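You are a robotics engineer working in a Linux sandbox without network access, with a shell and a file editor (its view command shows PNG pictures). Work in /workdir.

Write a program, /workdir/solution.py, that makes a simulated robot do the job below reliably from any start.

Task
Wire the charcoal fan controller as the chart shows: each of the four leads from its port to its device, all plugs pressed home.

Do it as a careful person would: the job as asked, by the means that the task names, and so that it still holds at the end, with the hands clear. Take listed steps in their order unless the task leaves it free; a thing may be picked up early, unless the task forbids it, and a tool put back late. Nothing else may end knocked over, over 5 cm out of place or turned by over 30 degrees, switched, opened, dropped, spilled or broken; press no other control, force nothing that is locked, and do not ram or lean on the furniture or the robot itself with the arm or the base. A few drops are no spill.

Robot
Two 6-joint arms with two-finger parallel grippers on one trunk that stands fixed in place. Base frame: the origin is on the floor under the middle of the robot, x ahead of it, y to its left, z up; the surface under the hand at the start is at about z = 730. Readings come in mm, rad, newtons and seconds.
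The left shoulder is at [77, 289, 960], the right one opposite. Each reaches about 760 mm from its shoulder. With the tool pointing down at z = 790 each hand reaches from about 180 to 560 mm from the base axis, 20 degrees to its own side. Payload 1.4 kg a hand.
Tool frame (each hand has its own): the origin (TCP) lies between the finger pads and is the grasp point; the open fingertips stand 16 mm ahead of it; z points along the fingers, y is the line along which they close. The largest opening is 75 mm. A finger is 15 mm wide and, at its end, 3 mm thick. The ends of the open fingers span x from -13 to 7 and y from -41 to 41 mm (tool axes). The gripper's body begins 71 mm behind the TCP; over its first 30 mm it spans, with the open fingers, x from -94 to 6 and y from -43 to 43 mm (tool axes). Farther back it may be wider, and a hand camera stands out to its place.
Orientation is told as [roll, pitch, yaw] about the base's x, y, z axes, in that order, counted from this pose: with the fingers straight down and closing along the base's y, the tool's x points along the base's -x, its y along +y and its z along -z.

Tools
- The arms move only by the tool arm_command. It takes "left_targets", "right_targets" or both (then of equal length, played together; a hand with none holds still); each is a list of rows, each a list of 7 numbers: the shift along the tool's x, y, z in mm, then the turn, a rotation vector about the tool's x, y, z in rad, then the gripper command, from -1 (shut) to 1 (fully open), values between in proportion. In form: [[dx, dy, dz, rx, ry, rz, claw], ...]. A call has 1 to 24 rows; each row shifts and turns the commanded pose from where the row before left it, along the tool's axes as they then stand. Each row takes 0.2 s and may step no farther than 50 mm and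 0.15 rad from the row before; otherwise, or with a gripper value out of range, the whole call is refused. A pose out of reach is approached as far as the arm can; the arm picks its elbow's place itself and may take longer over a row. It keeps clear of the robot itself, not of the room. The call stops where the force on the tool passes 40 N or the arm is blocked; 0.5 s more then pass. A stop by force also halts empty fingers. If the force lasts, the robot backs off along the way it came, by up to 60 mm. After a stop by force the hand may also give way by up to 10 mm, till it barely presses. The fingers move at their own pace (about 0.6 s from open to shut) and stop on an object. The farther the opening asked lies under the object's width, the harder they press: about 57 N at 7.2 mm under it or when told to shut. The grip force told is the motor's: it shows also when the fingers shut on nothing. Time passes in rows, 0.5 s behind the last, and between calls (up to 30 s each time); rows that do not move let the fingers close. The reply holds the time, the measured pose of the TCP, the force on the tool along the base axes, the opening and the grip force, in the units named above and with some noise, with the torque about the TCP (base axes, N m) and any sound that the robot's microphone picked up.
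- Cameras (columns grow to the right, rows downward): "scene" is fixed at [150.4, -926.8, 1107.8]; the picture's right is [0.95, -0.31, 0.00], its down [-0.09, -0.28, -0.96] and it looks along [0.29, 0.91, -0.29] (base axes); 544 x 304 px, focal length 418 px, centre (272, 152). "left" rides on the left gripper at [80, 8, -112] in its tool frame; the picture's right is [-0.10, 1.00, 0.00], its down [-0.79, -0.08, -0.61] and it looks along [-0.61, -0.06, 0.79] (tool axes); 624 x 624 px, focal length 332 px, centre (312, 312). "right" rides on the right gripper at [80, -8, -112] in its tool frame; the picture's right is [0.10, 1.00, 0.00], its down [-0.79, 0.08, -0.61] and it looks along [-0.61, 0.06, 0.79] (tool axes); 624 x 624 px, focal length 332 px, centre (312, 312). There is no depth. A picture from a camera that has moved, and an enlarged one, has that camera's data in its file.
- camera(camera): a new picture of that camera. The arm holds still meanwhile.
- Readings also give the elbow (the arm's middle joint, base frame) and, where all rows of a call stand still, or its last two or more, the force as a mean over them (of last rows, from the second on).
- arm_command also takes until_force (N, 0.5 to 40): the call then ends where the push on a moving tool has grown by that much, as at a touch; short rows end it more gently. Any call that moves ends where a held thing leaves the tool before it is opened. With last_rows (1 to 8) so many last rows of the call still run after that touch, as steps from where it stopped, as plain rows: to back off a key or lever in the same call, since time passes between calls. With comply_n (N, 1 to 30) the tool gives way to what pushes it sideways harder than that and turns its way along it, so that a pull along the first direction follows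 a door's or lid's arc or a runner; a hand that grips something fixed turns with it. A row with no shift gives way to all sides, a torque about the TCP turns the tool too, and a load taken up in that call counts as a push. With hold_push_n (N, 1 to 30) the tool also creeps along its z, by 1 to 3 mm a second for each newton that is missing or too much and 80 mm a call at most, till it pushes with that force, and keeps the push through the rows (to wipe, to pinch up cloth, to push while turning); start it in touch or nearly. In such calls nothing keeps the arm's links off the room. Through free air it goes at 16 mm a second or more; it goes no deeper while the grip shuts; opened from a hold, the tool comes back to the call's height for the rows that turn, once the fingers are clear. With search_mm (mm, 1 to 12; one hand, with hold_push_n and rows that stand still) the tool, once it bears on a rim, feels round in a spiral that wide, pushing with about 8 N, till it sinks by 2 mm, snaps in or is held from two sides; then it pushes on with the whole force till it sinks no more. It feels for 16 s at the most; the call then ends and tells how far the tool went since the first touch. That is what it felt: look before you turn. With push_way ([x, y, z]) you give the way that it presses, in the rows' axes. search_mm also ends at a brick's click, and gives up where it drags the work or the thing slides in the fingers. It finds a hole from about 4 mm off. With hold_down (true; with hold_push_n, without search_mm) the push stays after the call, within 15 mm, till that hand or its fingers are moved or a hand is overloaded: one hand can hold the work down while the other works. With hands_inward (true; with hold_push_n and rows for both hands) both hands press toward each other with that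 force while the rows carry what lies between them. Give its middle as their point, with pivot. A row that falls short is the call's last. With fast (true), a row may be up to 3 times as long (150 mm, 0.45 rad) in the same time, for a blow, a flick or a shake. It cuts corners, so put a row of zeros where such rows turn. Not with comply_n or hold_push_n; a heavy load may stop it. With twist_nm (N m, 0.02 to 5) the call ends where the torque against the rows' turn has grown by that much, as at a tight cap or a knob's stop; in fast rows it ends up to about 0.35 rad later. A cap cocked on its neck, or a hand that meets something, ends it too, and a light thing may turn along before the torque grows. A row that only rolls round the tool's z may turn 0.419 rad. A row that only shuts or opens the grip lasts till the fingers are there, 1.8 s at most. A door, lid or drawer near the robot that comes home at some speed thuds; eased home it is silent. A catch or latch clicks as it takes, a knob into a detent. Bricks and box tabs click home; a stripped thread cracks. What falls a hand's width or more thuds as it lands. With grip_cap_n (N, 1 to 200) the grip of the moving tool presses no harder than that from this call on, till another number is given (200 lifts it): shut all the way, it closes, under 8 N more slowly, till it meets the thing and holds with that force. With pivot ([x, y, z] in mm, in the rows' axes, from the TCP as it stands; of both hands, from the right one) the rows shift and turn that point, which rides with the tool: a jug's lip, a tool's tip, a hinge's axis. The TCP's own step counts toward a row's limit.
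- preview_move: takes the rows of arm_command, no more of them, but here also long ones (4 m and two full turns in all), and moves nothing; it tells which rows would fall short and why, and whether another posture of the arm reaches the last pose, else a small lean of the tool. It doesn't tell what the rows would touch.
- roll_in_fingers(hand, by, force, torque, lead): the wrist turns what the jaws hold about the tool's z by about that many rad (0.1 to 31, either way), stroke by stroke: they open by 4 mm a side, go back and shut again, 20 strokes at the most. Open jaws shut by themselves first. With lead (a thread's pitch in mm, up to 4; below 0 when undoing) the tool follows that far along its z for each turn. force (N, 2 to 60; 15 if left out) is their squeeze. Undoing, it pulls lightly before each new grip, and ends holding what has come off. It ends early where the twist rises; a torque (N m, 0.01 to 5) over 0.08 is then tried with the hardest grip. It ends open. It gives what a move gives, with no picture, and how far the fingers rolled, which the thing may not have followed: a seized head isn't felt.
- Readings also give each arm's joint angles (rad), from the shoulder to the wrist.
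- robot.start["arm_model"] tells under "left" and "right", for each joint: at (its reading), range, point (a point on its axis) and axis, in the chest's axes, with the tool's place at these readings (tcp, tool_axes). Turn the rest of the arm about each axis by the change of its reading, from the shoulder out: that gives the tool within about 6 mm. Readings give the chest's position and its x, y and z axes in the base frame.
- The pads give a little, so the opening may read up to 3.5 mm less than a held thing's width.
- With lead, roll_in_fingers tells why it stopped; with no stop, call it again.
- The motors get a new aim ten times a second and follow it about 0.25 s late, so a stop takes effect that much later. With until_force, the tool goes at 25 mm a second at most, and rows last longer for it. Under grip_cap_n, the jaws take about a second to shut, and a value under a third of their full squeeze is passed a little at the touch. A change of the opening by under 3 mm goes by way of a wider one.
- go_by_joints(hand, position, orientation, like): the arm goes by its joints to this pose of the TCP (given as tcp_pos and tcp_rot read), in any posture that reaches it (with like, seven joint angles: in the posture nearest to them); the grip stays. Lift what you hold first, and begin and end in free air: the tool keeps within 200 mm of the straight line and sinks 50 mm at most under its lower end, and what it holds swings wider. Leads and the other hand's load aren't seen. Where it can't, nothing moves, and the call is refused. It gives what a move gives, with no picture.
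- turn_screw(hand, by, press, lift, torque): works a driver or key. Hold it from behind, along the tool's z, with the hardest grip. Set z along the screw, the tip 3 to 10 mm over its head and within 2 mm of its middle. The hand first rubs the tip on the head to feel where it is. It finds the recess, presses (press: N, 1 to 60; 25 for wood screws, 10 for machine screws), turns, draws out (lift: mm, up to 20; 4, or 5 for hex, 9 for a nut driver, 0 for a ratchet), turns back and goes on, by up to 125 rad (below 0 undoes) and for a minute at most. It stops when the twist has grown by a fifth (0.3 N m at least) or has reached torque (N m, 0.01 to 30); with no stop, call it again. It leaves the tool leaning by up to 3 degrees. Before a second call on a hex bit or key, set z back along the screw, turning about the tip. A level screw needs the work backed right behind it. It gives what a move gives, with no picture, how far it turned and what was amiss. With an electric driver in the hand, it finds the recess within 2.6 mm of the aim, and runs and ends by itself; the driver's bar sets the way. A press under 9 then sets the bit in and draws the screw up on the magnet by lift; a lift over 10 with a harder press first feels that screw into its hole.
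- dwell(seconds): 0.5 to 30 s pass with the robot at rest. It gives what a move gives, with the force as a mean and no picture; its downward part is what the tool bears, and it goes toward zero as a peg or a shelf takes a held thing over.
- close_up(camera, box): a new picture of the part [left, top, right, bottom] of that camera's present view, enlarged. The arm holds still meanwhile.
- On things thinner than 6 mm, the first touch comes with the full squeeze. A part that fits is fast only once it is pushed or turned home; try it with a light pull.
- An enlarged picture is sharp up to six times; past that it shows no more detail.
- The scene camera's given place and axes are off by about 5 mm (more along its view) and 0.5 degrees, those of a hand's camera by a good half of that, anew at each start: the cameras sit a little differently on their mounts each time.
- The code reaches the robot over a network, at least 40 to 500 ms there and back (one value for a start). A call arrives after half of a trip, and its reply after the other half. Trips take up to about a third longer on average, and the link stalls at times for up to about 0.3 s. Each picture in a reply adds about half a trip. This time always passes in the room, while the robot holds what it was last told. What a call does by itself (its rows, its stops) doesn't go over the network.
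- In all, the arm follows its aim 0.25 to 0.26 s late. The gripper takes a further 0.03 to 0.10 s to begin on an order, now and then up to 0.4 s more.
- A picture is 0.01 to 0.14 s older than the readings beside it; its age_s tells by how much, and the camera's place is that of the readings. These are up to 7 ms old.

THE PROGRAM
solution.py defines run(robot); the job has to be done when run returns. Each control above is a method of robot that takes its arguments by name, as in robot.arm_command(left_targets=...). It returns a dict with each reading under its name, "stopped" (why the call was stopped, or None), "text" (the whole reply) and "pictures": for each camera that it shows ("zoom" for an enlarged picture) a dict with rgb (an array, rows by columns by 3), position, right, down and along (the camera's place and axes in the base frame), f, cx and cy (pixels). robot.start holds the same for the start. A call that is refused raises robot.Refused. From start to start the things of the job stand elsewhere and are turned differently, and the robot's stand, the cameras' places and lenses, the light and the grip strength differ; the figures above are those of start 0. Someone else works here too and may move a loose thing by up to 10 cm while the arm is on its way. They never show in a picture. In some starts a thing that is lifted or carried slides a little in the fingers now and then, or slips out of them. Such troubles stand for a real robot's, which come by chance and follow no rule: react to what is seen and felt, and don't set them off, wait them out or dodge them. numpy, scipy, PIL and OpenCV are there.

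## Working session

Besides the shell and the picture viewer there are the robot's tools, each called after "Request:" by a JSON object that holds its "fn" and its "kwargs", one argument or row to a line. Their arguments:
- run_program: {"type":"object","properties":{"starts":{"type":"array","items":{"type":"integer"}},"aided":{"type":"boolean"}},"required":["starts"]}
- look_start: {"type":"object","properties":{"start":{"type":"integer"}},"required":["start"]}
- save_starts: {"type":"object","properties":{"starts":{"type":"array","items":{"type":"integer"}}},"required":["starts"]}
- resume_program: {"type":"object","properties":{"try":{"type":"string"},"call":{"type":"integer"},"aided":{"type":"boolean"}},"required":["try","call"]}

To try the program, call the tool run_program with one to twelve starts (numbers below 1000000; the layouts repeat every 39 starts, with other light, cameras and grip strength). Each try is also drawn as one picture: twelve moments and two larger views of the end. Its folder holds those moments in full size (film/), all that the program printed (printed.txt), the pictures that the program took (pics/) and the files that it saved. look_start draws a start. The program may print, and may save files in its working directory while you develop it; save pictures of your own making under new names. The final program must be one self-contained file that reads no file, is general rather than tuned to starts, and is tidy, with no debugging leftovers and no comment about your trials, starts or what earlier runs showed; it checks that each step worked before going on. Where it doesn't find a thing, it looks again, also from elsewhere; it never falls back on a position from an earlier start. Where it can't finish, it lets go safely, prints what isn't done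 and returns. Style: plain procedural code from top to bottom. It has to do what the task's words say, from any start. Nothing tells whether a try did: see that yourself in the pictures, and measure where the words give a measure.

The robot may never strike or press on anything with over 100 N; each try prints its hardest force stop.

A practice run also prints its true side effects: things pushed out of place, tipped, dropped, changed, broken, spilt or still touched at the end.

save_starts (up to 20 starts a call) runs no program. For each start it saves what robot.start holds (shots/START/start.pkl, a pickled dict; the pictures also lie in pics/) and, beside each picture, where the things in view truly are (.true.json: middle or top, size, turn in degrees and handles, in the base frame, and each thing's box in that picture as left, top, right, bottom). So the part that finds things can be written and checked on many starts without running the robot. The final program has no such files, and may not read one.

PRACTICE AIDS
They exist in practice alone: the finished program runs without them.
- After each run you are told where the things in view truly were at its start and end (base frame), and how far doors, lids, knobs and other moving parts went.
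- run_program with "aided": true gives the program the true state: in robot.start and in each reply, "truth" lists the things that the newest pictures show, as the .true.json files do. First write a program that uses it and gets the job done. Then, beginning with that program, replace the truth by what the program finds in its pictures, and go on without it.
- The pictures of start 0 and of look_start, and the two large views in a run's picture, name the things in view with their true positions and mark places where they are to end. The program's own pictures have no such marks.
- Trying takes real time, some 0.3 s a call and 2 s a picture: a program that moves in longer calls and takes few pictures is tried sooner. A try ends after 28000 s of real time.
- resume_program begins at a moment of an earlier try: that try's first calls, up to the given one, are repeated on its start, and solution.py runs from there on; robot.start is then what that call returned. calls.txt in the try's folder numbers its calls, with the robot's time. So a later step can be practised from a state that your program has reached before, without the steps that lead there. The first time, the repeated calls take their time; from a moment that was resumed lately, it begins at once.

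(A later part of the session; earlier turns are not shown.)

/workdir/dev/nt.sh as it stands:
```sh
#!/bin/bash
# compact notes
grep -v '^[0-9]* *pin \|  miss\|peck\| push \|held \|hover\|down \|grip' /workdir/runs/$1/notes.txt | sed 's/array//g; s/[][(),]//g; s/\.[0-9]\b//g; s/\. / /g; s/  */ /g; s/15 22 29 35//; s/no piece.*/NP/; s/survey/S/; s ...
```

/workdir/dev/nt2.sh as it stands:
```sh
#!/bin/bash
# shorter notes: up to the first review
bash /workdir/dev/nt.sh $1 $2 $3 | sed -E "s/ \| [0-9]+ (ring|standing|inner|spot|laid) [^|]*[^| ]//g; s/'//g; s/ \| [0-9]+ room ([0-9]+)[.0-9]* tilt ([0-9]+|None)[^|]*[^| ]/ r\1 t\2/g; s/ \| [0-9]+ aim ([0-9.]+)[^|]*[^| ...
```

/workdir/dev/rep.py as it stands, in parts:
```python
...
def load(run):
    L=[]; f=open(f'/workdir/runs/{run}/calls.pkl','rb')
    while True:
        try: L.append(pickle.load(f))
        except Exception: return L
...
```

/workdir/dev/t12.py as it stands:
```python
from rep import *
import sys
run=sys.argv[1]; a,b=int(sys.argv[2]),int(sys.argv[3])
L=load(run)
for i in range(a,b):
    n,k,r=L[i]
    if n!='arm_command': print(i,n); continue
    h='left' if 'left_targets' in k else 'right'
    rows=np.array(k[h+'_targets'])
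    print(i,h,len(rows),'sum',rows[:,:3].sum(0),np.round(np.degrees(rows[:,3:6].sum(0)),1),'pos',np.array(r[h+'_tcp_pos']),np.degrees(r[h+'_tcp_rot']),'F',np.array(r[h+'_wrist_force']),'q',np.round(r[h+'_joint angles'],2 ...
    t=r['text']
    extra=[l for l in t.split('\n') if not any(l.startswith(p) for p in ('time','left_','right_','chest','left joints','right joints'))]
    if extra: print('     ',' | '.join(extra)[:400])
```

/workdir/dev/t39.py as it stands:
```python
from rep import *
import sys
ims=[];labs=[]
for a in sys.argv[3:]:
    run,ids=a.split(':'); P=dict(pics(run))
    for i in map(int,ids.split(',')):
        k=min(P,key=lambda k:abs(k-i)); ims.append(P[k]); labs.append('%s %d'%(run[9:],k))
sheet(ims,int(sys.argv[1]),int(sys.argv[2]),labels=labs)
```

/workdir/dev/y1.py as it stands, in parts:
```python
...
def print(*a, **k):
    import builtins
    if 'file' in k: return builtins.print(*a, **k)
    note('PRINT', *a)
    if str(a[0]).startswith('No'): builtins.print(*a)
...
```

Request:
{"fn": "run_program", "kwargs": {
  "starts": [10,15,20,21,22,24,26,27,28,29,30,31],
  "aided": true
}}

```text
start 10: the program ran to its end; ended at 1405 s after 885 calls; force stops 0; side effects: none; picture: runs/026_start10/film.png
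truly, at the start (base frame, mm): red lead middle [448.0, -272.0, 732.0]; red plug middle [591.0, -318.0, 736.0], turned -117.0 degrees; red plug middle [569.0, -361.0, 736.0], turned -117.0 degrees; black lead middle [485.0, 337.0, 732.0]; black plug middle [618.0, 300.0, 736.0], turned -99.0 degrees; black plug middle [611.0, 252.0, 736.0], turned -99.0 degrees; yellow lead middle [418.0, -127.0, 733.0]; blue lead middle [312.0, 314.0, 732.0]; blue plug middle [460.0, 325.0, 736.0], turned -95.0 degrees; blue plug middle [455.0, 277.0, 736.0], turned -95.0 degrees; caddy knob middle [282.0, 715.0, 758.0], turned -90.0 degrees; table caddy middle [392.0, 755.0, 761.0], turned -90.0 degrees
truly, at the end (base frame, mm): red lead middle [287.0, -45.0, 781.0]; red plug middle [285.0, 80.0, 777.0], turned 166.0 degrees; red plug middle [430.0, -50.0, 771.0], turned -105.0 degrees; black lead middle [305.0, 162.0, 790.0]; black plug middle [285.0, 40.0, 779.0], turned 180.0 degrees; black plug middle [430.0, 190.0, 783.0], turned -106.0 degrees; yellow lead middle [298.0, -106.0, 765.0]; yellow plug middle [285.0, 0.0, 778.0], turned 166.0 degrees; yellow plug middle [430.0, -140.0, 771.0], turned -57.0 degrees; blue lead middle [297.0, 73.0, 800.0]; blue plug middle [285.0, -40.0, 779.0], turned -151.0 degrees; blue plug middle [430.0, 75.0, 779.0], turned -106.0 degrees; table caddy middle [392.0, 755.0, 761.0], turned -90.0 degrees

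start 15: the program ran to its end; ended at 1292 s after 926 calls; force stops 0; side effects: none; picture: runs/026_start15/film.png
truly, at the start (base frame, mm): red lead middle [455.0, -437.0, 733.0]; red plug middle [604.0, -419.0, 736.0], turned -92.0 degrees; red plug middle [602.0, -467.0, 736.0], turned -93.0 degrees; black lead middle [391.0, 271.0, 734.0]; black plug middle [535.0, 301.0, 736.0], turned -87.0 degrees; black plug middle [538.0, 253.0, 736.0], turned -88.0 degrees; yellow lead middle [417.0, -411.0, 733.0]; yellow plug middle [538.0, -336.0, 736.0], turned -74.0 degrees; yellow plug middle [572.0, -379.0, 736.0], turned -68.0 degrees; blue lead middle [416.0, 236.0, 733.0]; blue plug middle [563.0, 203.0, 736.0], turned -113.0 degrees; blue plug middle [537.0, 159.0, 736.0], turned -99.0 degrees; caddy knob middle [282.0, 615.0, 758.0], turned -90.0 degrees; table caddy middle [392.0, 655.0, 761.0], turned -90.0 degrees
truly, at the end (base frame, mm): red lead middle [298.0, -132.0, 798.0]; red plug middle [430.0, -150.0, 771.0], turned -74.0 degrees; black lead middle [293.0, 68.0, 783.0]; black plug middle [285.0, -60.0, 779.0], turned -180.0 degrees; black plug middle [430.0, 90.0, 783.0], turned 104.0 degrees; yellow lead middle [305.0, -222.0, 782.0]; yellow plug middle [430.0, -240.0, 771.0], turned -80.0 degrees; yellow plug middle [285.0, -100.0, 778.0], turned -59.0 degrees; blue lead middle [301.0, -45.0, 785.0]; blue plug middle [285.0, -140.0, 779.0], turned -151.0 degrees; blue plug middle [430.0, -25.0, 779.0], turned -76.0 degrees; table caddy middle [392.0, 655.0, 761.0], turned -90.0 degrees
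Not done: the red lead is not plugged into its port.

start 20: the program ran to its end; ended at 1501 s after 900 calls; force stops 0; side effects: none; picture: runs/026_start20/film.png
truly, at the start (base frame, mm): red lead middle [613.0, -319.0, 732.0]; red plug middle [745.0, -247.0, 736.0], turned -71.0 degrees; red plug middle [761.0, -292.0, 736.0], turned -71.0 degrees; black lead middle [539.0, 329.0, 732.0]; black plug middle [668.0, 405.0, 736.0], turned -67.0 degrees; black plug middle [681.0, 359.0, 736.0], turned -71.0 degrees; yellow lead middle [500.0, -222.0, 732.0]; yellow plug middle [644.0, -167.0, 736.0], turned -91.0 degrees; yellow plug middle [643.0, -215.0, 736.0], turned -91.0 degrees; blue lead middle [451.0, 297.0, 734.0]; blue plug middle [594.0, 305.0, 736.0], turned -82.0 degrees; caddy knob middle [382.0, 715.0, 758.0], turned -90.0 degrees
truly, at the end (base frame, mm): red lead middle [421.0, -50.0, 817.0]; red plug middle [530.0, -50.0, 771.0], turned -74.0 degrees; red plug middle [385.0, 80.0, 778.0], turned -105.0 degrees; black lead middle [397.0, 109.0, 797.0]; black plug middle [530.0, 190.0, 783.0], turned 74.0 degrees; black plug middle [386.0, 40.0, 780.0], turned 128.0 degrees; yellow lead middle [390.0, -92.0, 768.0]; yellow plug middle [385.0, 0.0, 777.0], turned 107.0 degrees; yellow plug middle [530.0, -140.0, 771.0], turned 106.0 degrees; blue lead middle [404.0, 50.0, 821.0]; blue plug middle [386.0, -41.0, 780.0], turned -77.0 degrees; blue plug middle [530.0, 75.0, 779.0], turned -106.0 degrees; caddy knob middle [382.0, 715.0, 758.0], turned -90.0 degrees
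CAP [('red', 'device'), ('red', 'port')]

start 21: the program ran to its end; ended at 1432 s after 887 calls; force stops 0; side effects: none; picture: runs/026_start21/film.png
truly, at the start (base frame, mm): red lead middle [341.0, -375.0, 732.0]; red plug middle [489.0, -400.0, 736.0], turned -109.0 degrees; red plug middle [473.0, -446.0, 736.0], turned -109.0 degrees; black lead middle [518.0, 285.0, 732.0]; black plug middle [641.0, 368.0, 736.0], turned -65.0 degrees; black plug middle [661.0, 324.0, 736.0], turned -66.0 degrees; yellow lead middle [426.0, -261.0, 732.0]; yellow plug middle [580.0, -253.0, 736.0], turned -111.0 degrees; yellow plug middle [562.0, -297.0, 736.0], turned -111.0 degrees; blue lead middle [440.0, 222.0, 733.0]; blue plug middle [583.0, 255.0, 736.0], turned -80.0 degrees; caddy knob middle [332.0, 665.0, 758.0], turned -90.0 degrees; table caddy middle [442.0, 705.0, 761.0], turned -90.0 degrees
truly, at the end (base frame, mm): red lead middle [349.0, -95.0, 814.0]; red plug middle [480.0, -100.0, 771.0], turned -74.0 degrees; red plug middle [335.0, 30.0, 780.0], turned -30.0 degrees; black lead middle [354.0, 111.0, 785.0]; black plug middle [335.0, -10.0, 779.0], turned -135.0 degrees; black plug middle [480.0, 140.0, 783.0], turned -76.0 degrees; yellow lead middle [346.0, -149.0, 786.0]; yellow plug middle [480.0, -190.0, 771.0], turned -106.0 degrees; yellow plug middle [335.0, -50.0, 777.0], turned -80.0 degrees; blue lead middle [340.0, 6.0, 790.0]; blue plug middle [480.0, 25.0, 779.0], turned -106.0 degrees; blue plug middle [335.0, -90.0, 779.0], turned 89.0 degrees; caddy knob middle [332.0, 665.0, 758.0], turned -90.0 degrees; table caddy middle [442.0, 705.0, 761.0], turned -90.0 degrees
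Not done: the red lead is not plugged into its port.

start 22: the program ran to its end; ended at 1500 s after 968 calls; force stops 0; side effects: none; picture: runs/026_start22/film.png
truly, at the start (base frame, mm): red lead middle [395.0, -434.0, 732.0]; red plug middle [543.0, -403.0, 736.0], turned -87.0 degrees; red plug middle [545.0, -451.0, 736.0], turned -87.0 degrees; black lead middle [418.0, 279.0, 732.0]; black plug middle [522.0, 385.0, 736.0], turned -54.0 degrees; black plug middle [550.0, 346.0, 736.0], turned -54.0 degrees; yellow lead middle [389.0, -254.0, 732.0]; yellow plug middle [538.0, -237.0, 736.0], turned -93.0 degrees; yellow plug middle [536.0, -285.0, 736.0], turned -93.0 degrees; blue lead middle [473.0, 175.0, 750.0]; blue plug middle [598.0, 243.0, 736.0], turned -76.0 degrees; blue plug middle [610.0, 196.0, 736.0], turned -76.0 degrees
truly, at the end (base frame, mm): red lead middle [309.0, -84.0, 788.0]; red plug middle [430.0, -100.0, 771.0], turned -104.0 degrees; red plug middle [285.0, 30.0, 777.0], turned -28.0 degrees; black lead middle [380.0, 123.0, 765.0]; black plug middle [340.0, 128.0, 745.0], turned 157.0 degrees; black plug middle [430.0, 140.0, 783.0], turned 74.0 degrees; yellow lead middle [298.0, -162.0, 788.0]; yellow plug middle [430.0, -190.0, 771.0], turned -75.0 degrees; yellow plug middle [285.0, -50.0, 777.0], turned -78.0 degrees; blue lead middle [299.0, 14.0, 795.0]; blue plug middle [430.0, 25.0, 781.0], turned -107.0 degrees; blue plug middle [285.0, -90.0, 779.0], turned 179.0 degrees
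CAP [('black', 'port'), ('blue', 'port')]

start 24: the program ran to its end; ended at 1502 s after 905 calls; force stops 0; side effects: none; picture: runs/026_start24/film.png
truly, at the start (base frame, mm): red lead middle [341.0, -379.0, 732.0]; red plug middle [488.0, -346.0, 736.0], turned -86.0 degrees; red plug middle [491.0, -394.0, 736.0], turned -86.0 degrees; black lead middle [396.0, 398.0, 732.0]; black plug middle [545.0, 369.0, 736.0], turned -129.0 degrees; black plug middle [515.0, 332.0, 736.0], turned -129.0 degrees; yellow lead middle [427.0, -259.0, 732.0]; yellow plug middle [579.0, -278.0, 736.0], turned -122.0 degrees; yellow plug middle [554.0, -319.0, 736.0], turned -122.0 degrees; blue lead middle [512.0, 213.0, 732.0]; blue plug middle [646.0, 187.0, 736.0], turned -96.0 degrees; blue plug middle [641.0, 139.0, 736.0], turned -96.0 degrees
truly, at the end (base frame, mm): red lead middle [360.0, -94.0, 791.0]; red plug middle [480.0, -100.0, 771.0], turned -74.0 degrees; red plug middle [335.0, 30.0, 777.0], turned -54.0 degrees; black lead middle [488.0, 245.0, 760.0]; black plug middle [528.0, 339.0, 736.0], turned -85.0 degrees; black plug middle [480.0, 140.0, 784.0], turned -107.0 degrees; yellow lead middle [346.0, -154.0, 776.0]; yellow plug middle [480.0, -190.0, 771.0], turned -105.0 degrees; yellow plug middle [335.0, -50.0, 777.0], turned -178.0 degrees; blue lead middle [346.0, 26.0, 782.0]; blue plug middle [335.0, -89.0, 780.0], turned -150.0 degrees; blue plug middle [480.0, 25.0, 779.0], turned -105.0 degrees; table caddy middle [442.0, 705.0, 761.0], turned -90.0 degrees
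CAP [('black', 'port'), ('red', 'device')]

start 26: the program ran to its end; ended at 1289 s after 783 calls; force stops 0; side effects: none; picture: runs/026_start26/film.png
truly, at the start (base frame, mm): red lead middle [284.0, -474.0, 732.0]; red plug middle [421.0, -412.0, 736.0], turned -75.0 degrees; red plug middle [433.0, -459.0, 736.0], turned -75.0 degrees; black lead middle [287.0, 232.0, 732.0]; black plug middle [424.0, 287.0, 736.0], turned -78.0 degrees; black plug middle [435.0, 240.0, 736.0], turned -78.0 degrees; yellow lead middle [406.0, -307.0, 733.0]; yellow plug middle [518.0, -214.0, 736.0], turned -91.0 degrees; yellow plug middle [517.0, -262.0, 736.0], turned -91.0 degrees; blue lead middle [373.0, 242.0, 735.0]; blue plug middle [518.0, 225.0, 736.0], turned -106.0 degrees; blue plug middle [504.0, 178.0, 736.0], turned -106.0 degrees; caddy knob middle [282.0, 615.0, 758.0], turned -90.0 degrees; table caddy middle [392.0, 655.0, 761.0], turned -90.0 degrees
truly, at the end (base frame, mm): red lead middle [298.0, -134.0, 798.0]; red plug middle [430.0, -150.0, 771.0], turned -74.0 degrees; black lead middle [305.0, 61.0, 782.0]; black plug middle [285.0, -61.0, 779.0], turned 165.0 degrees; black plug middle [430.0, 90.0, 783.0], turned -106.0 degrees; yellow lead middle [351.0, -187.0, 770.0]; yellow plug middle [430.0, -240.0, 771.0], turned -138.0 degrees; yellow plug middle [285.0, -100.0, 777.0], turned -164.0 degrees; blue lead middle [304.0, -33.0, 789.0]; blue plug middle [285.0, -140.0, 779.0], turned -151.0 degrees; blue plug middle [430.0, -25.0, 779.0], turned -76.0 degrees; table caddy middle [392.0, 655.0, 761.0], turned -90.0 degrees

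start 27: the program ran to its end; ended at 1502 s after 1052 calls; force stops 2, the hardest at 40 N; side effects: none; picture: runs/026_start27/film.png
truly, at the start (base frame, mm): red lead middle [488.0, -285.0, 732.0]; black lead middle [437.0, 324.0, 732.0]; black plug middle [558.0, 376.0, 736.0], turned -53.0 degrees; black plug middle [587.0, 337.0, 736.0], turned -53.0 degrees; yellow lead middle [294.0, -332.0, 733.0]; yellow plug middle [437.0, -288.0, 736.0], turned -82.0 degrees; yellow plug middle [444.0, -335.0, 736.0], turned -82.0 degrees; blue lead middle [333.0, 269.0, 732.0]; blue plug middle [481.0, 259.0, 736.0], turned -103.0 degrees; blue plug middle [470.0, 212.0, 736.0], turned -103.0 degrees; caddy knob middle [282.0, 665.0, 758.0], turned -90.0 degrees; table caddy middle [392.0, 705.0, 761.0], turned -90.0 degrees; wiring chart middle [679.0, -30.0, 863.0], turned -94.0 degrees
truly, at the end (base frame, mm): red lead middle [318.0, -85.0, 805.0]; red plug middle [285.0, 30.0, 777.0], turned -163.0 degrees; red plug middle [430.0, -100.0, 771.0], turned -134.0 degrees; black lead middle [327.0, 105.0, 779.0]; black plug middle [285.0, -10.0, 780.0], turned -179.0 degrees; black plug middle [430.0, 140.0, 784.0], turned -105.0 degrees; yellow lead middle [335.0, -168.0, 801.0]; yellow plug middle [430.0, -190.0, 772.0], turned -91.0 degrees; yellow plug middle [285.0, -50.0, 777.0], turned 17.0 degrees; blue lead middle [294.0, -19.0, 791.0]; blue plug middle [285.0, -90.0, 779.0], turned -60.0 degrees; blue plug middle [430.0, 25.0, 780.0], turned -76.0 degrees; wiring chart middle [684.0, -28.0, 863.0], turned -93.0 degrees; caddy knob middle [282.0, 665.0, 758.0], turned -90.0 degrees; table caddy middle [392.0, 705.0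, 761.0], turned -90.0 degrees
CAP [('yellow', 'device')]

start 28: the program ran to its end; ended at 1073 s after 629 calls; force stops 0; side effects: none; picture: runs/026_start28/film.png
truly, at the start (base frame, mm): red lead middle [559.0, -241.0, 732.0]; red plug middle [706.0, -275.0, 736.0], turned -113.0 degrees; red plug middle [687.0, -320.0, 736.0], turned -113.0 degrees; black lead middle [345.0, 424.0, 732.0]; black plug middle [496.0, 403.0, 736.0], turned -123.0 degrees; yellow lead middle [473.0, -200.0, 734.0]; yellow plug middle [603.0, -139.0, 736.0], turned -128.0 degrees; yellow plug middle [573.0, -177.0, 736.0], turned -128.0 degrees; blue lead middle [409.0, 336.0, 732.0]; caddy knob middle [332.0, 715.0, 758.0], turned -90.0 degrees; table caddy middle [442.0, 755.0, 761.0], turned -90.0 degrees
truly, at the end (base frame, mm): red lead middle [358.0, -49.0, 782.0]; red plug middle [480.0, -50.0, 771.0], turned -75.0 degrees; black lead middle [347.0, 148.0, 799.0]; black plug middle [335.0, 39.0, 779.0], turned 180.0 degrees; black plug middle [480.0, 190.0, 783.0], turned -106.0 degrees; yellow lead middle [364.0, -133.0, 772.0]; yellow plug middle [335.0, 0.0, 777.0], turned -30.0 degrees; yellow plug middle [480.0, -140.0, 771.0], turned -75.0 degrees; blue lead middle [349.0, 73.0, 796.0]; blue plug middle [480.0, 75.0, 779.0], turned -106.0 degrees

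start 29: the program ran to its end; ended at 1175 s after 865 calls; force stops 0; side effects: none; picture: runs/026_start29/film.png
truly, at the start (base frame, mm): red lead middle [487.0, -308.0, 732.0]; red plug middle [621.0, -376.0, 736.0], turned -126.0 degrees; red plug middle [592.0, -415.0, 736.0], turned -126.0 degrees; black lead middle [584.0, 170.0, 754.0]; yellow lead middle [447.0, -267.0, 734.0]; yellow plug middle [569.0, -179.0, 736.0], turned -92.0 degrees; yellow plug middle [567.0, -227.0, 736.0], turned -92.0 degrees; blue lead middle [361.0, 320.0, 732.0]; blue plug middle [501.0, 271.0, 736.0], turned -118.0 degrees; blue plug middle [478.0, 229.0, 736.0], turned -118.0 degrees; caddy knob middle [332.0, 665.0, 758.0], turned -90.0 degrees; table caddy middle [442.0, 705.0, 761.0], turned -90.0 degrees; wiring chart middle [752.0, -48.0, 863.0], turned -90.0 degrees
truly, at the end (base frame, mm): red lead middle [349.0, -86.0, 811.0]; red plug middle [335.0, 29.0, 777.0], turned 46.0 degrees; red plug middle [480.0, -100.0, 771.0], turned -74.0 degrees; black lead middle [374.0, 94.0, 775.0]; black plug middle [480.0, 140.0, 783.0], turned 74.0 degrees; black plug middle [335.0, -11.0, 779.0], turned 45.0 degrees; yellow lead middle [364.0, -160.0, 781.0]; yellow plug middle [335.0, -50.0, 777.0], turned -32.0 degrees; yellow plug middle [480.0, -190.0, 771.0], turned -75.0 degrees; blue lead middle [338.0, 16.0, 788.0]; blue plug middle [335.0, -90.0, 779.0], turned -21.0 degrees; blue plug middle [480.0, 25.0, 779.0], turned -106.0 degrees; table caddy middle [442.0, 705.0, 761.0], turned -90.0 degrees
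Not done: the red lead is not plugged into its device.
Not done: the red lead is not plugged into its port.

start 30: the program ran to its end; ended at 1501 s after 981 calls; force stops 0; side effects: fc yellow lead is still touched; picture: runs/026_start30/film.png
truly, at the start (base frame, mm): red lead middle [366.0, -405.0, 732.0]; red plug middle [513.0, -432.0, 736.0], turned -110.0 degrees; red plug middle [497.0, -477.0, 736.0], turned -110.0 degrees; black lead middle [494.0, 230.0, 732.0]; black plug middle [638.0, 266.0, 736.0], turned -85.0 degrees; black plug middle [642.0, 218.0, 736.0], turned -85.0 degrees; yellow lead middle [417.0, -332.0, 732.0]; yellow plug middle [558.0, -385.0, 736.0], turned -101.0 degrees; blue lead middle [287.0, 197.0, 733.0]; blue plug middle [434.0, 213.0, 736.0], turned -93.0 degrees; blue plug middle [432.0, 165.0, 736.0], turned -93.0 degrees; caddy knob middle [282.0, 615.0, 758.0], turned -90.0 degrees; table caddy middle [392.0, 655.0, 761.0], turned -90.0 degrees
truly, at the end (base frame, mm): red lead middle [298.0, -137.0, 797.0]; red plug middle [285.0, -20.0, 777.0], turned -29.0 degrees; black lead middle [291.0, 74.0, 784.0]; black plug middle [430.0, 90.0, 784.0], turned -107.0 degrees; black plug middle [285.0, -60.0, 779.0], turned -1.0 degrees; yellow lead middle [382.0, -235.0, 764.0]; yellow plug middle [430.0, -240.0, 772.0], turned -71.0 degrees; yellow plug middle [285.0, -100.0, 778.0], turned -122.0 degrees; blue lead middle [298.0, -25.0, 787.0]; blue plug middle [285.0, -140.0, 779.0], turned -121.0 degrees; blue plug middle [429.0, -25.0, 780.0], turned -106.0 degrees; wiring chart middle [687.0, -81.0, 863.0], turned -93.0 degrees; table caddy middle [392.0, 655.0, 761.0], turned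 -90.0 degrees
CAP [('red', 'port'), ('yellow', 'device')]

start 31: the program ran to its end; ended at 1502 s after 1013 calls; force stops 0; side effects: none; picture: runs/026_start31/film.png
truly, at the start (base frame, mm): red lead middle [396.0, -416.0, 730.0]; red plug middle [527.0, -343.0, 736.0], turned -70.0 degrees; red plug middle [544.0, -388.0, 736.0], turned -70.0 degrees; black lead middle [512.0, 462.0, 732.0]; black plug middle [660.0, 455.0, 736.0], turned -102.0 degrees; black plug middle [650.0, 408.0, 736.0], turned -102.0 degrees; yellow lead middle [581.0, -216.0, 732.0]; yellow plug middle [731.0, -207.0, 736.0], turned -96.0 degrees; yellow plug middle [726.0, -255.0, 736.0], turned -96.0 degrees; blue lead middle [443.0, 330.0, 732.0]; blue plug middle [590.0, 330.0, 736.0], turned -100.0 degrees; blue plug middle [582.0, 282.0, 736.0], turned -100.0 degrees; caddy knob middle [382.0, 715.0, 758.0], turned -90.0 degrees; table caddy middle [492.0, 755.0, 761.0], turned -90.0 degrees
truly, at the end (base frame, mm): red lead middle [406.0, -25.0, 792.0]; red plug middle [530.0, -50.0, 771.0], turned -106.0 degrees; black lead middle [442.0, 228.0, 771.0]; black plug middle [530.0, 190.0, 783.0], turned 104.0 degrees; black plug middle [460.0, 118.0, 748.0], turned 73.0 degrees; yellow lead middle [435.0, -151.0, 773.0]; yellow plug middle [530.0, -140.0, 771.0], turned 116.0 degrees; blue lead middle [414.0, 80.0, 788.0]; blue plug middle [384.0, -40.0, 780.0], turned -71.0 degrees
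CAP [('black', 'device'), ('yellow', 'port')]
```

```bash
cd /workdir/dev; cat > t43.py <<'E'
from rep import *
import sys,re
# true state of the eight sockets at the first review's end, and at the end
HOME={('red','device'):771,('yellow','device'):771,('blue','device'):779,('black','device'):783,('red','port'):777.4,('yellow','port'):777.4,('blue','port'):779.4,('black','port'):779.4}
PY=dict(red=60,black=20,yellow=-20,blue=-60); DY=dict(red=-70,black=170,yellow=-160,blue=55)
for run in sys.argv[1:]:
    notes=open(f'/workdir/runs/{run}/notes.txt').read().split('\n')
    b=[float(x) for x in re.findall(r'-?\d+\.?\d*',notes[0].split('bench')[1])[:2]]
    forced=[int(l.split()[0]) for l in notes if 'FORCED' in l]
    rev=[int(l.split()[0]) for l in notes if ' review ' in l][:1]
    state={}; t=0; out=[]
    with open(f'/workdir/runs/{run}/calls.pkl','rb') as f:
        i=0
        while True:
            try: n,k,r=pickle.load(f)
            except EOFError: break
            t=r.get('time',t)
            for key in HOME:
                p=np.array(b)+([0,PY[key[0]]] if key[1]=='port' else [145,DY[key[0]]])
                for x in (r.get('truth') or []):
                    if x['name']==key[0]+' plug' and np.linalg.norm(np.array(x['centre'][:2])-p)<14 and x['centre'][2]<HOME[key]+12: state[key]=x['centre'][2]-HOME[key]
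            if i in forced: out.append('forced@%d t%d '%(i,t)+' '.join('%+.0f'%state.get(k,99) for k in HOME))
            i+=1
    print(run,'rev',rev,*out,'| end t%d'%t,' '.join('%+.0f'%state.get(k,99) for k in HOME),'|',[l for l in notes if l][-2].split(' ',1)[1][:30])
E
python t43.py 026_start{10,15,20,21,22,24,26,27,28,29,30,31}; for r in ../runs/026_*; do awk -v r=${r:17} '/FORCED/{exit} /PRINT/{print r, $0}' $r/notes.txt | cut -c1-140; done
```

```text
026_start10 rev [874] | end t1405 +0 +0 +0 +0 -0 +1 -0 -0 | PRINT All four leads are conne
026_start15 rev [546] | end t1291 +0 +0 +0 +0 +3 +1 -0 -0 | PRINT Not done: the red lead i
026_start20 rev [581] forced@592 t915 +0 +0 +0 +0 -0 -0 -0 -0 | end t1501 +0 +0 +0 +0 +1 -0 +1 +1 | survey red 2 []
026_start21 rev [562] | end t1431 +0 +0 +0 +0 +3 -0 -0 -0 | PRINT Not done: the red lead i
026_start22 rev [529] forced@538 t794 +0 +0 +2 +0 -0 -0 -0 -0 | end t1500 +0 +0 +2 +0 -0 -0 -0 -0 |   aim 0.0 -16 -16 -40 1
026_start24 rev [473] forced@484 t765 +0 +0 +0 +1 -0 -0 -0 -0 | end t1501 +0 +0 +0 +1 -0 -0 +1 +1 | survey black 8 [(0.96, array([
026_start26 rev [774] | end t1289 +0 +0 +0 +0 -0 -0 -0 -0 | PRINT All four leads are conne
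026_start27 rev [553] forced@562 t755 +0 +0 +0 +1 -0 -0 -0 +1 | end t1501 +0 +1 +1 +1 -0 -0 -0 +1 | survey yellow 0 []
026_start28 rev [616] | end t1072 +0 +0 +0 +0 -0 -0 +1 -0 | PRINT All four leads are conne
026_start29 rev [577] forced@588 t752 +0 +0 +0 +0 -0 -0 -0 -0 | end t1174 +0 +0 +0 +0 -0 -0 -0 -0 | PRINT Not done: the red lead i
026_start30 rev [529] forced@543 t756 +0 +0 +1 +1 -0 -0 -0 -0 | end t1500 +0 +1 +1 +1 -0 +1 -0 -0 |   aim 0.98 0 2 0 2
026_start31 rev [484] forced@501 t699 +0 +0 +0 +0 -0 -0 -0 -0 | end t1501 +0 +0 +0 +0 -0 +2 +1 -0 | survey black 9 []
10 308 PRINT right hand, plug_in: the pin did not find the hole
10 885 PRINT All four leads are connected.
15 571 PRINT right hand, press_again: the red plug was not felt in its port
15 617 PRINT right hand, plug_in: no plug could be taken
15 664 PRINT right hand, plug_in: no plug could be taken
15 704 PRINT right hand, plug_in: no plug could be taken
15 759 PRINT right hand, plug_in: no plug could be taken
15 788 PRINT right hand, plug_in: no plug could be taken
15 817 PRINT right hand, plug_in: no plug could be taken
15 856 PRINT right hand, plug_in: no plug could be taken
15 885 PRINT right hand, plug_in: no plug could be taken
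15 914 PRINT right hand, plug_in: no plug could be taken
15 926 PRINT Not done: the red lead is not plugged into its port.
21 587 PRINT right hand, press_again: the red plug was not felt in its port
21 614 PRINT right hand, plug_in: no plug could be taken
21 642 PRINT right hand, plug_in: no plug could be taken
21 672 PRINT right hand, plug_in: no plug could be taken
21 714 PRINT right hand, plug_in: no plug could be taken
21 746 PRINT right hand, plug_in: no plug could be taken
21 774 PRINT right hand, plug_in: no plug could be taken
21 816 PRINT right hand, plug_in: no plug could be taken
21 844 PRINT right hand, plug_in: no plug could be taken
21 875 PRINT right hand, plug_in: no plug could be taken
21 887 PRINT Not done: the red lead is not plugged into its port.
26 535 PRINT right hand, plug_in: a move was out of reach
26 783 PRINT All four leads are connected.
28 203 PRINT right hand, plug_in: the fingers did not close on the plug
28 629 PRINT All four leads are connected.
```

```bash
cd /workdir/dev; grep -h "felt" ../runs/026_*/notes.txt | cut -c1-90 | head -40; python t12.py 026_start29 589 600 | cut -c1-170; python t39.py 4 330 026_start29:590,598,606 026_start21:$(grep -h "felt" ../runs/026_start21/notes.txt | head -1 | awk '{print $1-6}'),543,547,551 026_start15:533,535,539,552,560
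```

```text
571 PRINT right hand, press_again: the red plug was not felt in its port
592 PRINT right hand, press_again: the red plug was not felt in its port
595 PRINT right hand, press_again: the red plug was not felt in its device
587 PRINT right hand, press_again: the red plug was not felt in its port
538 PRINT left hand, press_again: the blue plug was not felt in its port
541 PRINT left hand, press_again: the black plug was not felt in its device
915 PRINT left hand, press_again: the black plug was not felt in its port
484 PRINT left hand, press_again: the black plug was not felt in its port
487 PRINT right hand, press_again: the red plug was not felt in its device
562 PRINT left hand, press_again: the blue plug was not felt in its port
564 PRINT right hand, press_again: the yellow plug was not felt in its device
588 PRINT right hand, press_again: the red plug was not felt in its port
590 PRINT right hand, press_again: the red plug was not felt in its device
543 PRINT right hand, press_again: the red plug was not felt in its port
546 PRINT right hand, press_again: the yellow plug was not felt in its device
501 PRINT right hand, press_again: the yellow plug was not felt in its port
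503 PRINT left hand, press_again: the black plug was not felt in its device
589 right 1 sum [0. 0. 0.] [ 0. -0.  0.] pos [ 285.5 -391.1  994. ] [-1.   3.7 -3.7] F [-1.2  1.1 -0.3] q [-0.32, 0.1, 0.0, 1.68, 1.42, 1.6, -0.25]
590 right 6 sum [-0. -0. -0.] [ 0.  0. -0.] pos [ 285.6 -391.2  994. ] [-1.   3.6 -3.6] F [-0.7  0.2 -0.9] q [-0.32, 0.1, 0.0, 1.68, 1.42, 1.6, -0.25]
591 right 1 sum [0. 0. 0.] [-0. -0.  0.] pos [ 285.6 -391.2  994. ] [-1.   3.6 -3.6] F [-0.6 -0.7  0.2] q [-0.32, 0.1, 0.0, 1.68, 1.42, 1.6, -0.25]
592 right 6 sum [-0. -0. -0.] [-0.  0. -0.] pos [ 285.5 -391.2  994.2] [-1.   3.6 -3.5] F [ 1.4 -0.4  0. ] q [-0.32, 0.1, 0.0, 1.68, 1.42, 1.6, -0.26]
593 left 15 sum [-112.8 -319.3  125.7] [  7.9 -26.   33.9] pos [357.1  67.4 897.9] [ -4.2 -24.7 -29.7] F [-0.2  0.4  1. ] q [0.64, 0.22, 0.0, 1.93, 0.56, 1.55, 0.11]
594 close_up
595 close_up
596 close_up
597 close_up
598 close_up
599 close_up
```

View /workdir/view/t.png

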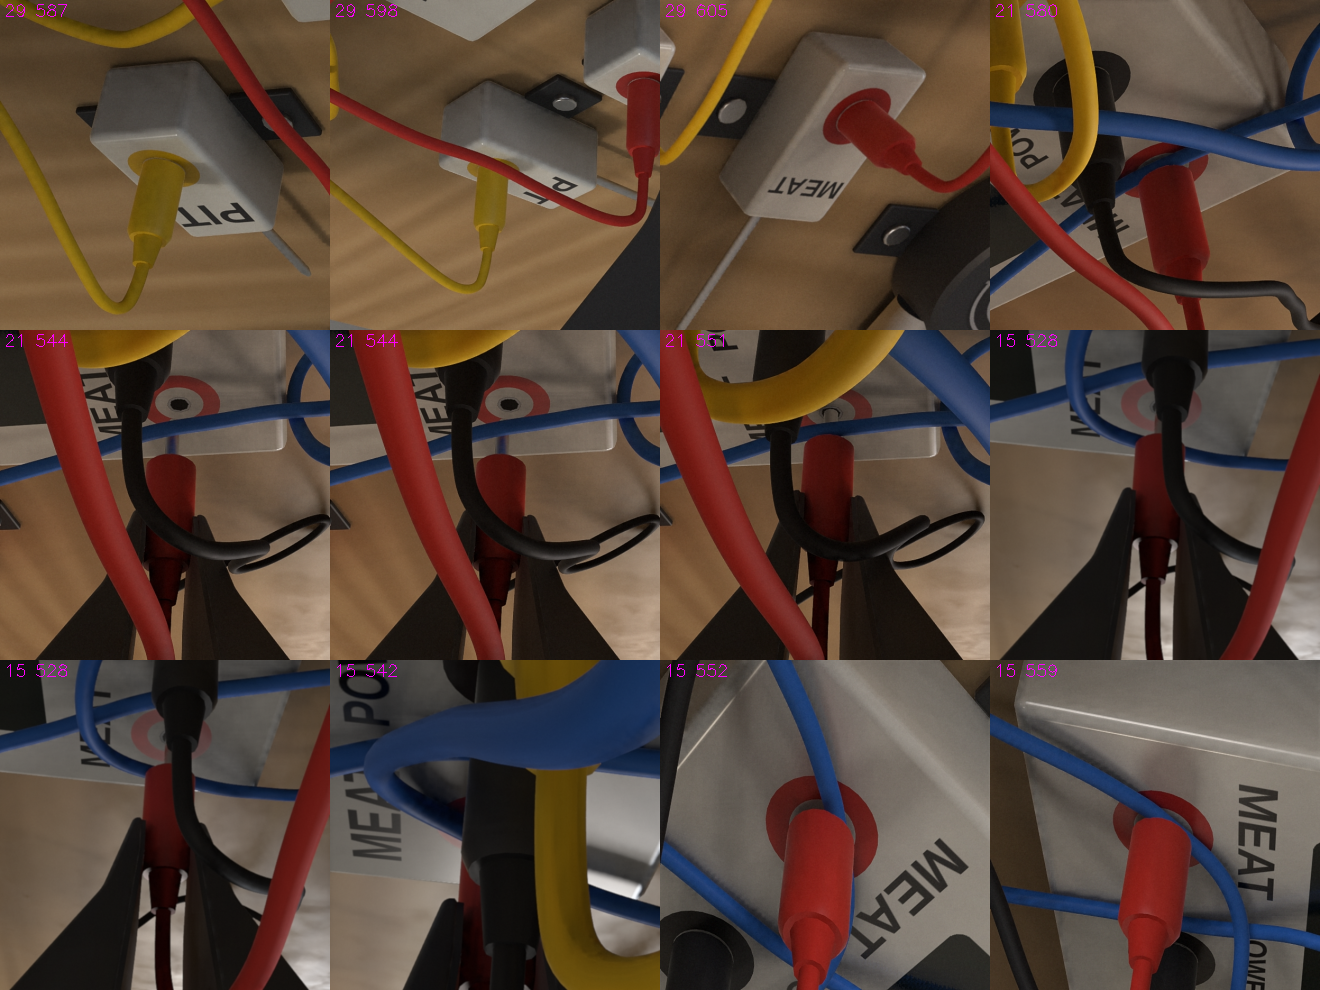

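```bash
cd /workdir/dev; python t27.py 026_start22; python t30.py 026_start22 | cut -c1-300; awk '$1<135' ../runs/026_start22/notes.txt | grep "home\|gap\|==" | cut -c1-70 | tr '\n' '|'; awk '$1>528 && $1<539' ../runs/026_start22/notes.txt | grep "gap\|review" | cut -c1-70| tr '\n' '|'; echo; grep -B4 "!!" ../runs/026_start27/notes.txt | cut -c1-200 | tail -22; python t39.py 4 330 026_start22:$(awk '$2=="gap" && $3=="blue"{printf "%s,",$1}' ../runs/026_start22/notes.txt | cut -d, -f1-4)
```

```text
026_start22 blud:16N @121 +0.0..+2.0 | blup:16N @220 -0.4..-0.4 | blad:16N @263 +0.0..+0.0 | blap:16N @320 -0.4..-0.4 | yeld:16N @367 +0.0..+0.0 | redd:16N @466 +0.0..+0.0 | redp:16N @521 -0.4..-0.4 | blad:16N @883 +0.0..+0.0
026_start22 blud@148:+2/3° POP@686 blad@707:+4/4° blad@708:-1/64° blad@708:+4/4° blad@709:-1/64° blad@709:+4/4° blad@710:-1/64° blad@710:+4/4° blad@711:-1/64° blad@711:+4/4° blad@712:-1/64° blad@712:+4/4° blad@713:-1/64° blad@713:+4/4° blad@714:-1/64° blad@714:+4/4° blad@715:-1/64° blad@715:+4/4° bl
36 == ('blue', 'device') 22 [15, 22, 29, 35] t 72.5|121 home 0 16 snap 12.1 0 0|125   gap blue 0.0 0.0|127 == ('blue', 'port') 22 [15, 22, 29, 35] t 193.7|529 review left -35 [('black', 'device'), ('black', 'port'), ('blue', |530   gap black 0.0 0.0|531   gap black 0.0 0.0|532   gap blue 0.0 0.0|533   gap blue 0.0 0.0|534   gap red 0.0 0.0|535   gap red 0.0 0.0|536   gap yellow 0.0 0.0|537   gap yellow 0.4 0.4|
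291 fetch [ 249.2 -244. ] -3 6 85.5 -0.0 -1.16
291   spot [ 180. -420.]
293   aim 0.98 0 1 0 2
301 !! stopped in row 1 (right hand): the held thing left the tool; the commanded pose is now the measured  [ 531.7 -265.   744.6]
--
597 pinched 3.5 0.3
598 fetch [-57.4  96.8] -120 30 110.0 78.0 0.95
598   spot [100. 295.]
600   aim 0.99 0 6 0 2
607 !! stopped in row 1 (left hand): the held thing left the tool; the commanded pose is now the measured o [230.   75.8 750. ]
--
977 survey yellow 0 []
977 fetch [ 107.9 -201.8] 15 22 110.0 0.0 1.13
977   spot [ 140. -295.]
979   aim 0.99 4 15 -8 2
986 !! stopped in row 1 (right hand): the force on the tool passed its limit at 40 N (the readings are from [ 392.7 -200.5  762.6]
--
1026   spot [ 140. -245.]
1028   aim 0.97 0 0 -8 2
1036 pinched 3.2 7.5
1039   laid 3.2 8.2
1040 !! stopped in row 1 (right hand): the force on the tool passed its limit at 40 N (the readings are from [ 341.6 -250.6  750.2]
```

View /workdir/view/t.png

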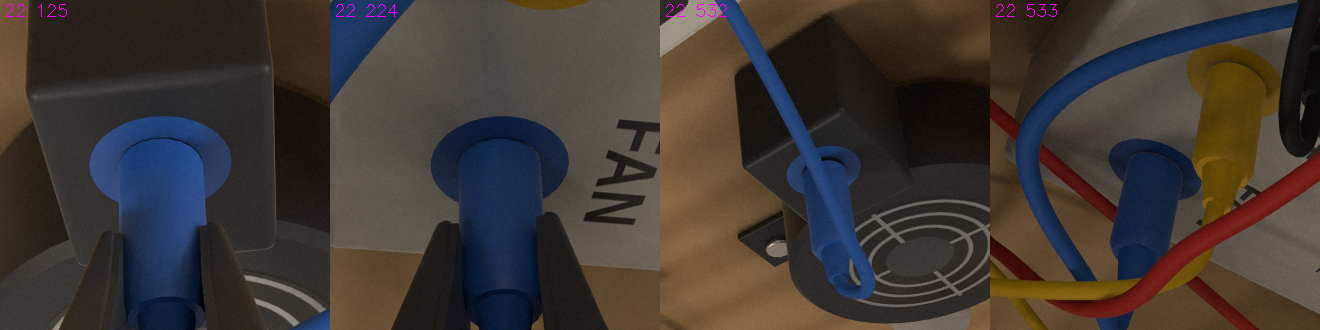

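```bash
cd /workdir/dev; bash nt2.sh 026_start22 0 225 | sed -E 's/ \| [0-9]+ collar[^|]*[^| ]//g' | cut -c1-900; python - <<'E'
from rep import *
last=None
for i,(n,k,r) in enumerate(load('026_start27')):
    for t in r.get('truth') or []:
        if 'chart' in t['name']:
            c=(tuple(t['centre']),t['yaw'])
            if c!=last: print(i,t if last is None else c); last=c
E
bash nt2.sh 026_start27 0 560 | sed -E 's/ \| [0-9]+ collar[^|]*[^| ]//g' | cut -c1-700 | grep " F "; for s in 10 26 28; do bash nt2.sh 026_start$s 0 860 | sed -E 's/ \| [0-9]+ collar[^|]*[^| ]//g' | cut -c1-1000 | awk 'length>230'; echo; done
```

```text
 | 34 bench 285 -37 730 -0
36 == blue device 22 t 72 | 40 S blue 5 1 295 274 14 42 1 307 227 13 41 | 40 F 265 265 13 6 33 0 -2.17 a1 p3,4 | 60 S blue 3 1 226 321 13 22 | 63 S blue 6 1 226 321 13 22 1 310 229 13 60 | 63 F 85 148 -45 30 273 -0 1.38 a0.89 | 121 16 snap 12 0 0 | 125 gap blue 0 0
127 == blue port 22 t 193 | 130 S blue 1 | 133 S blue 4 1 308 230 7 60 | 133 F 88 189 75 30 110 0 2.63 a0.76 p3,4 | 150 S blue 4 1 258 233 -26 28 | 150 F 213 244 11 6 49 0 -1.72 a0.99 | 152 F 237 243 -18 30 25 -0 -1.65 a0.96 p3,3 | 169 S blue 2 1 186 316 6 10 | 169 F 127 243 66 6 105 0 -1.97 a1 p3,3 | 186 S blue 3 1 202 294 26 31 r30 t15 | 220 16 snap 11 0 0 | 224 gap blue 0 0
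0 {'name': 'wiring chart', 'centre': [679.0, -30.0, 863.0], 'size': [420.0, 193.0, 265.0], 'yaw': -94.0, 'tilt': 0, 'foot_top_z': [730.0, 995.0]}
285 ((680.0, -29.0, 863.0), -94.0)
286 ((683.0, -29.0, 863.0), -93.0)
287 ((684.0, -28.0, 863.0), -93.0)
125 == black device 22 t 183 | 129 S black 7 0.96 260 400 36 40 0.85 289 362 37 42 | 129 F 177 331 -1 6 121 -0 -1.27 a0.96 p3,9 | 148 S black 6 0.96 253 398 34 60 0.96 136 302 51 60 r60 t15 | 186 16 snap 10 0 0 | 190 gap black 0 0
257 == red device 22 t 358 | 261 S red 3 1 329 -292 -5 41 1 332 -245 -4 34 | 261 F 267 -286 -5 6 65 -0 -1.28 a0.95 p3,4 | 281 S red 2 0.96 148 -379 10 60 1.03 331 -246 -3 57 | 281 F 265 -244 -1 6 69 -0 -1.18 a0.98 p2,0 | 291 F 249 -244 -3 6 85 -0 -1.16 a0.98 | 302 pinched 3 | 311 S red 3 1 178 -411 8 24 0.94 150 -386 20 24 r24 t15 | 349 16 snap 17 0 0 | 353 gap red 0 0
313 == yellow device 22 t 450 | 317 S yellow 4 1 265 -154 -16 60 0.96 237 -177 -95 42 | 317 F 83 -138 22 6 189 -0 -1.18 a0.99 p3,7 | 334 S yellow 3 1 180 -308 -20 21 0 219 -169 -23 10 | 334 F 141 -263 37 6 141 0 -1.14 a0.99 | 342 pinched 3 | 351 S yellow 2 0 172 -342 61 10 0.79 188 -343 -3 10 | 351 F 123 -341 0 6 65 0 -1.82 a0.98 p3,3 | 366 S yellow 3 0.87 174 -343 66 10 0.79 186 -344 -2 10 | 366 F 170 -364 63 6 21 0 -2.08 a0.94 p5,32 | 384 S yellow 4 1 176 -237 15 34 1 186 -346 -1 10 r33 t15 | 422 19 snap 16 0 0 | 426 gap yellow 0 0
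724 == black device 22 t 1141 | 729 S black 4 0.96 319 286 -9 60 | 732 S black 9 0.96 319 286 -9 60 0.96 313 238 -9 42 | 732 F 267 301 -28 6 57 -0 -1.99 a0.96 p2,7 | 751 S black 6 0.96 224 425 25 60 | 754 S black 14 0.96 224 425 25 60 0.96 311 241 -14 60 | 754 F 236 275 -31 6 85 -0 -2.12 a1 p3,7 | 773 S black 9 0.98 194 372 33 23 0.96 182 398 40 22 r23 t15 | 818 16 snap 10 0 0 | 822 gap black 0 0

221 == yellow device 22 t 381 | 226 S yellow 8 1 217 -134 0 19 1 217 -182 0 25 | 226 F 101 -275 40 6 161 0 -1 a0.99 p3,7 | 243 S yellow 5 1 203 -209 -3 36 1 222 -130 10 25 | 243 F 235 -127 10 6 -13.25 -0 -1.49 a0.99 p11,11 | 261 S yellow 3 0 203 -286 -22 10 1 248 -208 41 10 | 261 F 214 -290 -22 6 -13.25 -0 -2.27 a0.98 p11,17 | 278 S yellow 4 1 182 -368 -38 13 1 306 -185 37 60 r13 t15 | 280 F 192 -376 -38 6 -13.25 -0 -2 a1 p11,9 | 298 S yellow 4 1 181 -382 -40 10 1 311 -184 35 60 | 298 F 191 -390 -40 6 -13.25 -0 -2 a0.99 p11,11 | 315 S yellow 3 1 145 -380 -48 10 1 321 -180 30 60 | 315 F 153 -389 -48 6 -13.25 -0 -2.91 a1 p11,19 | 333 S yellow 3 0.98 220 -397 -35 54 | 336 S yellow 4 0.98 220 -397 -35 54 1 350 -170 12 13 r54 t15 | 376 12 False 0 0 0 | 387 16 snap 13 0 0 | 391 gap yellow 0 0
393 == yellow port 22 t 676 | 396 S yellow 3 0.96 357 -155 -2 10 | 396 F 235 -127 32 6 177 0 -0.83 a1 | 398 F 249 -119 31 14 161 0 -0.21 a0.98 p1,0 | 409 F 266 -109 26 14 141 0 -0.15 a1 p2,0 | 419 F 114 -106 60 30 110 0 3.24 a0.56 | 424 S yellow 2 0.86 369 -169 22 12 | 424 F 206 -110 -56 6 209 -0 0.92 a0.95 | 433 pinched 3 | 441 S yellow 2 1 254 -206 -4 45 r60 t15 | 489 26 False 7 0 0 | 516 26 False 30 0 0 | 534 !! : row 2 row 2: the arm would meet the robots body; short by 6 mm and 0 rad | 535  plug_in: a move was out of reach
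541 == yellow port 22 t 913 | 544 S yellow 2 0.96 261 -212 137 10 | 544 F 251 -202 -43 6 -13.25 78 -0.42 a0.99 p11,11 | 562 S yellow 2 0.98 214 -347 58 10 | 562 F 221 -336 58 6 -13.25 0 -0 a0.96 p11,11 | 580 S yellow 2 1 214 -390 26 14 r19 t15 | 642 19 snap 12 6 0 | 646 gap yellow 0 0
694 == red port 22 t 1152 | 697 S red 2 1 140 -363 -58 60 r60 t15 | 727 sweep 70 180 | 742 12 False 0 0 0 | 752 12 False 0 0 0 | 766 19 snap 14 -6 0 | 770 gap red 0 inf | 774 review left -35 black device black port blue device blue port red device red port | 775 gap black 0 0 | 776 gap black 0 0 | 777 gap blue 0 0 | 778 gap blue 0 0 | 779 gap red 0 0 | 780 gap red 0 0 | 781 gap yellow 0 0 | 782 gap yellow 0 0 | 783 PRINT All four leads are connected. | 783 real 3166

34 == yellow device 22 t 75 | 38 S yellow 4 0.98 224 -191 -35 31 1 253 -154 -35 10 | 38 F 234 -198 -35 14 -13.25 -0 -0.97 a1 p11,17 | 57 S yellow 3 0.98 161 -333 -86 60 0.92 250 -157 -24 60 | 57 F 59 -202 -18 6 221 -0 -0.69 a1 p3,0 | 68 F 101 -214 -3 6 177 -0 -0.56 a0.98 | 78 pinched 2 | 86 S yellow 3 1 149 -339 -36 10 | 88 S yellow 0 1 149 -339 -36 10 | 88 F 111 -340 44 6 45 0 -1.55 a0.93 | 98 pinched 3 | 107 S yellow 4 1 176 -429 -60 20 1 148 -365 0 44 r43 t15 | 150 19 snap 19 -6 0 | 154 gap yellow 0 0
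269 == red device 22 t 468 | 271 S red 0 | 275 S red 4 1 335 -341 -10 39 1 355 -299 -6 38 | 275 F 265 -330 -9 14 73 -0 -1.25 a0.99 p2,8 | 294 S red 2 1 183 -395 9 54 1 351 -297 -6 60 | 294 F 242 -285 -3 14 113 -0 -0.37 a1 | 304 pinched 3 | 313 S red 2 1 184 -340 7 45 1 185 -392 -4 45 r45 t15 | 347 16 snap 16 0 0 | 351 gap red 0 0
571 == black port 22 t 974 | 574 S black 3 1 154 384 30 60 r60 t15 | 608 16 snap 10 0 0 | 612 gap black 0 0 | 616 review right -35 black device black port blue device blue port red device red port | 617 gap black 0 0 | 618 gap black 0 4 | 619 gap blue 0 0 | 620 gap blue 0 7 | 621 gap red 0 0 | 622 gap red 0 0 | 623 gap yellow 0 0 | 624 gap yellow 0 | 625 review right 0 black port blue port yellow port | 626 gap black 0 0 | 627 gap blue 0 0 | 628 gap yellow 0 0 | 629 PRINT All four leads are connected. | 629 real 2333
```

```bash
cd /workdir/dev; python - <<'E'
import pickle,glob,json,cv2,numpy as np
rows=[]
for d in sorted(glob.glob('/workdir/shots/*')):
    T={}
    for f in glob.glob(d+'/pics/*.true.json'):
        j=json.load(open(f)); j=j if isinstance(j,list) else j.get('things',j)
        for t in j: T[t['name']]=t
    if 'wiring chart' in T: rows.append((d.split('/')[-1],T['wiring chart']['centre'],T['wiring chart']['yaw'],T['wiring chart']['size']))
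print(len(rows),rows[:3])
E
python - <<'E'
from rep import *
import glob,re
for run in sorted(glob.glob('/workdir/runs/02[456]_*')):
    b=[float(x) for x in re.findall(r'-?\d+\.?\d*',open(run+'/notes.txt').readline().split('bench')[1])[:2]]
    c=[]
    with open(run+'/calls.pkl','rb') as f:
        while True:
            try: n,k,r=pickle.load(f)
            except EOFError: break
            c+=[(*t['centre'][:2],t['yaw']) for t in r.get('truth') or [] if 'chart' in t['name']]
    c=np.array(c); print(run[-11:].replace('_start',':'),'%d,%d,%d'%(c[0,0]-b[0],c[0,1]-b[1],c[0,2]+90),'' if np.abs(c[-1]-c[0]).max()<1.5 else c[-1]-c[0],end=' | ')
im=cv2.imread('/workdir/start0/pics/000_scene.png'); cv2.imwrite('/workdir/view/t.png',cv2.resize(im,None,fx=2,fy=2))
E
```

```text
6 [('0', [702.0, -148.0, 863.0], -92.0, [420.0, 193.0, 265.0]), ('25', [761.0, 90.0, 863.0], -89.0, [420.0, 193.0, 265.0]), ('27', [679.0, -30.0, 863.0], -94.0, [420.0, 193.0, 265.0])]
024:13 430,-41,3  | 024:17 410,57,-2  | 024:18 417,-101,1  | /024:2 421,93,-1  | 024:23 417,50,6  | 024:25 423,14,1  | /024:3 415,-7,-2  | 024:36 429,19,1  | 024:38 405,69,-1  | /024:4 414,-65,1  | /024:5 406,-34,-1  | /024:8 420,-55,1  | /025:1 405,-79,-3  | 025:10 425,-12,0  | 025:11 416,44,1  | 025:13 429,-41,3  | 025:14 437,34,2  | 025:15 425,-13,2  | 025:16 427,53,-4  | 025:18 417,-101,1  | 025:19 428,-17,1  | /025:2 421,93,-1  | 025:25 424,14,1  | /025:4 414,-66,1  | 026:10 425,-12,0  | 026:15 425,-13,2  | 026:20 414,18,2  | 026:21 407,42,-3  | 026:22 436,-61,0  | 026:24 424,-65,-5  | 026:26 415,72,4  | 026:27 398,-9,-4 [5. 2. 1.] | 026:28 428,87,4  | 026:29 415,-16,0  | 026:30 407,7,-3  | 026:31 410,14,2  | 
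```

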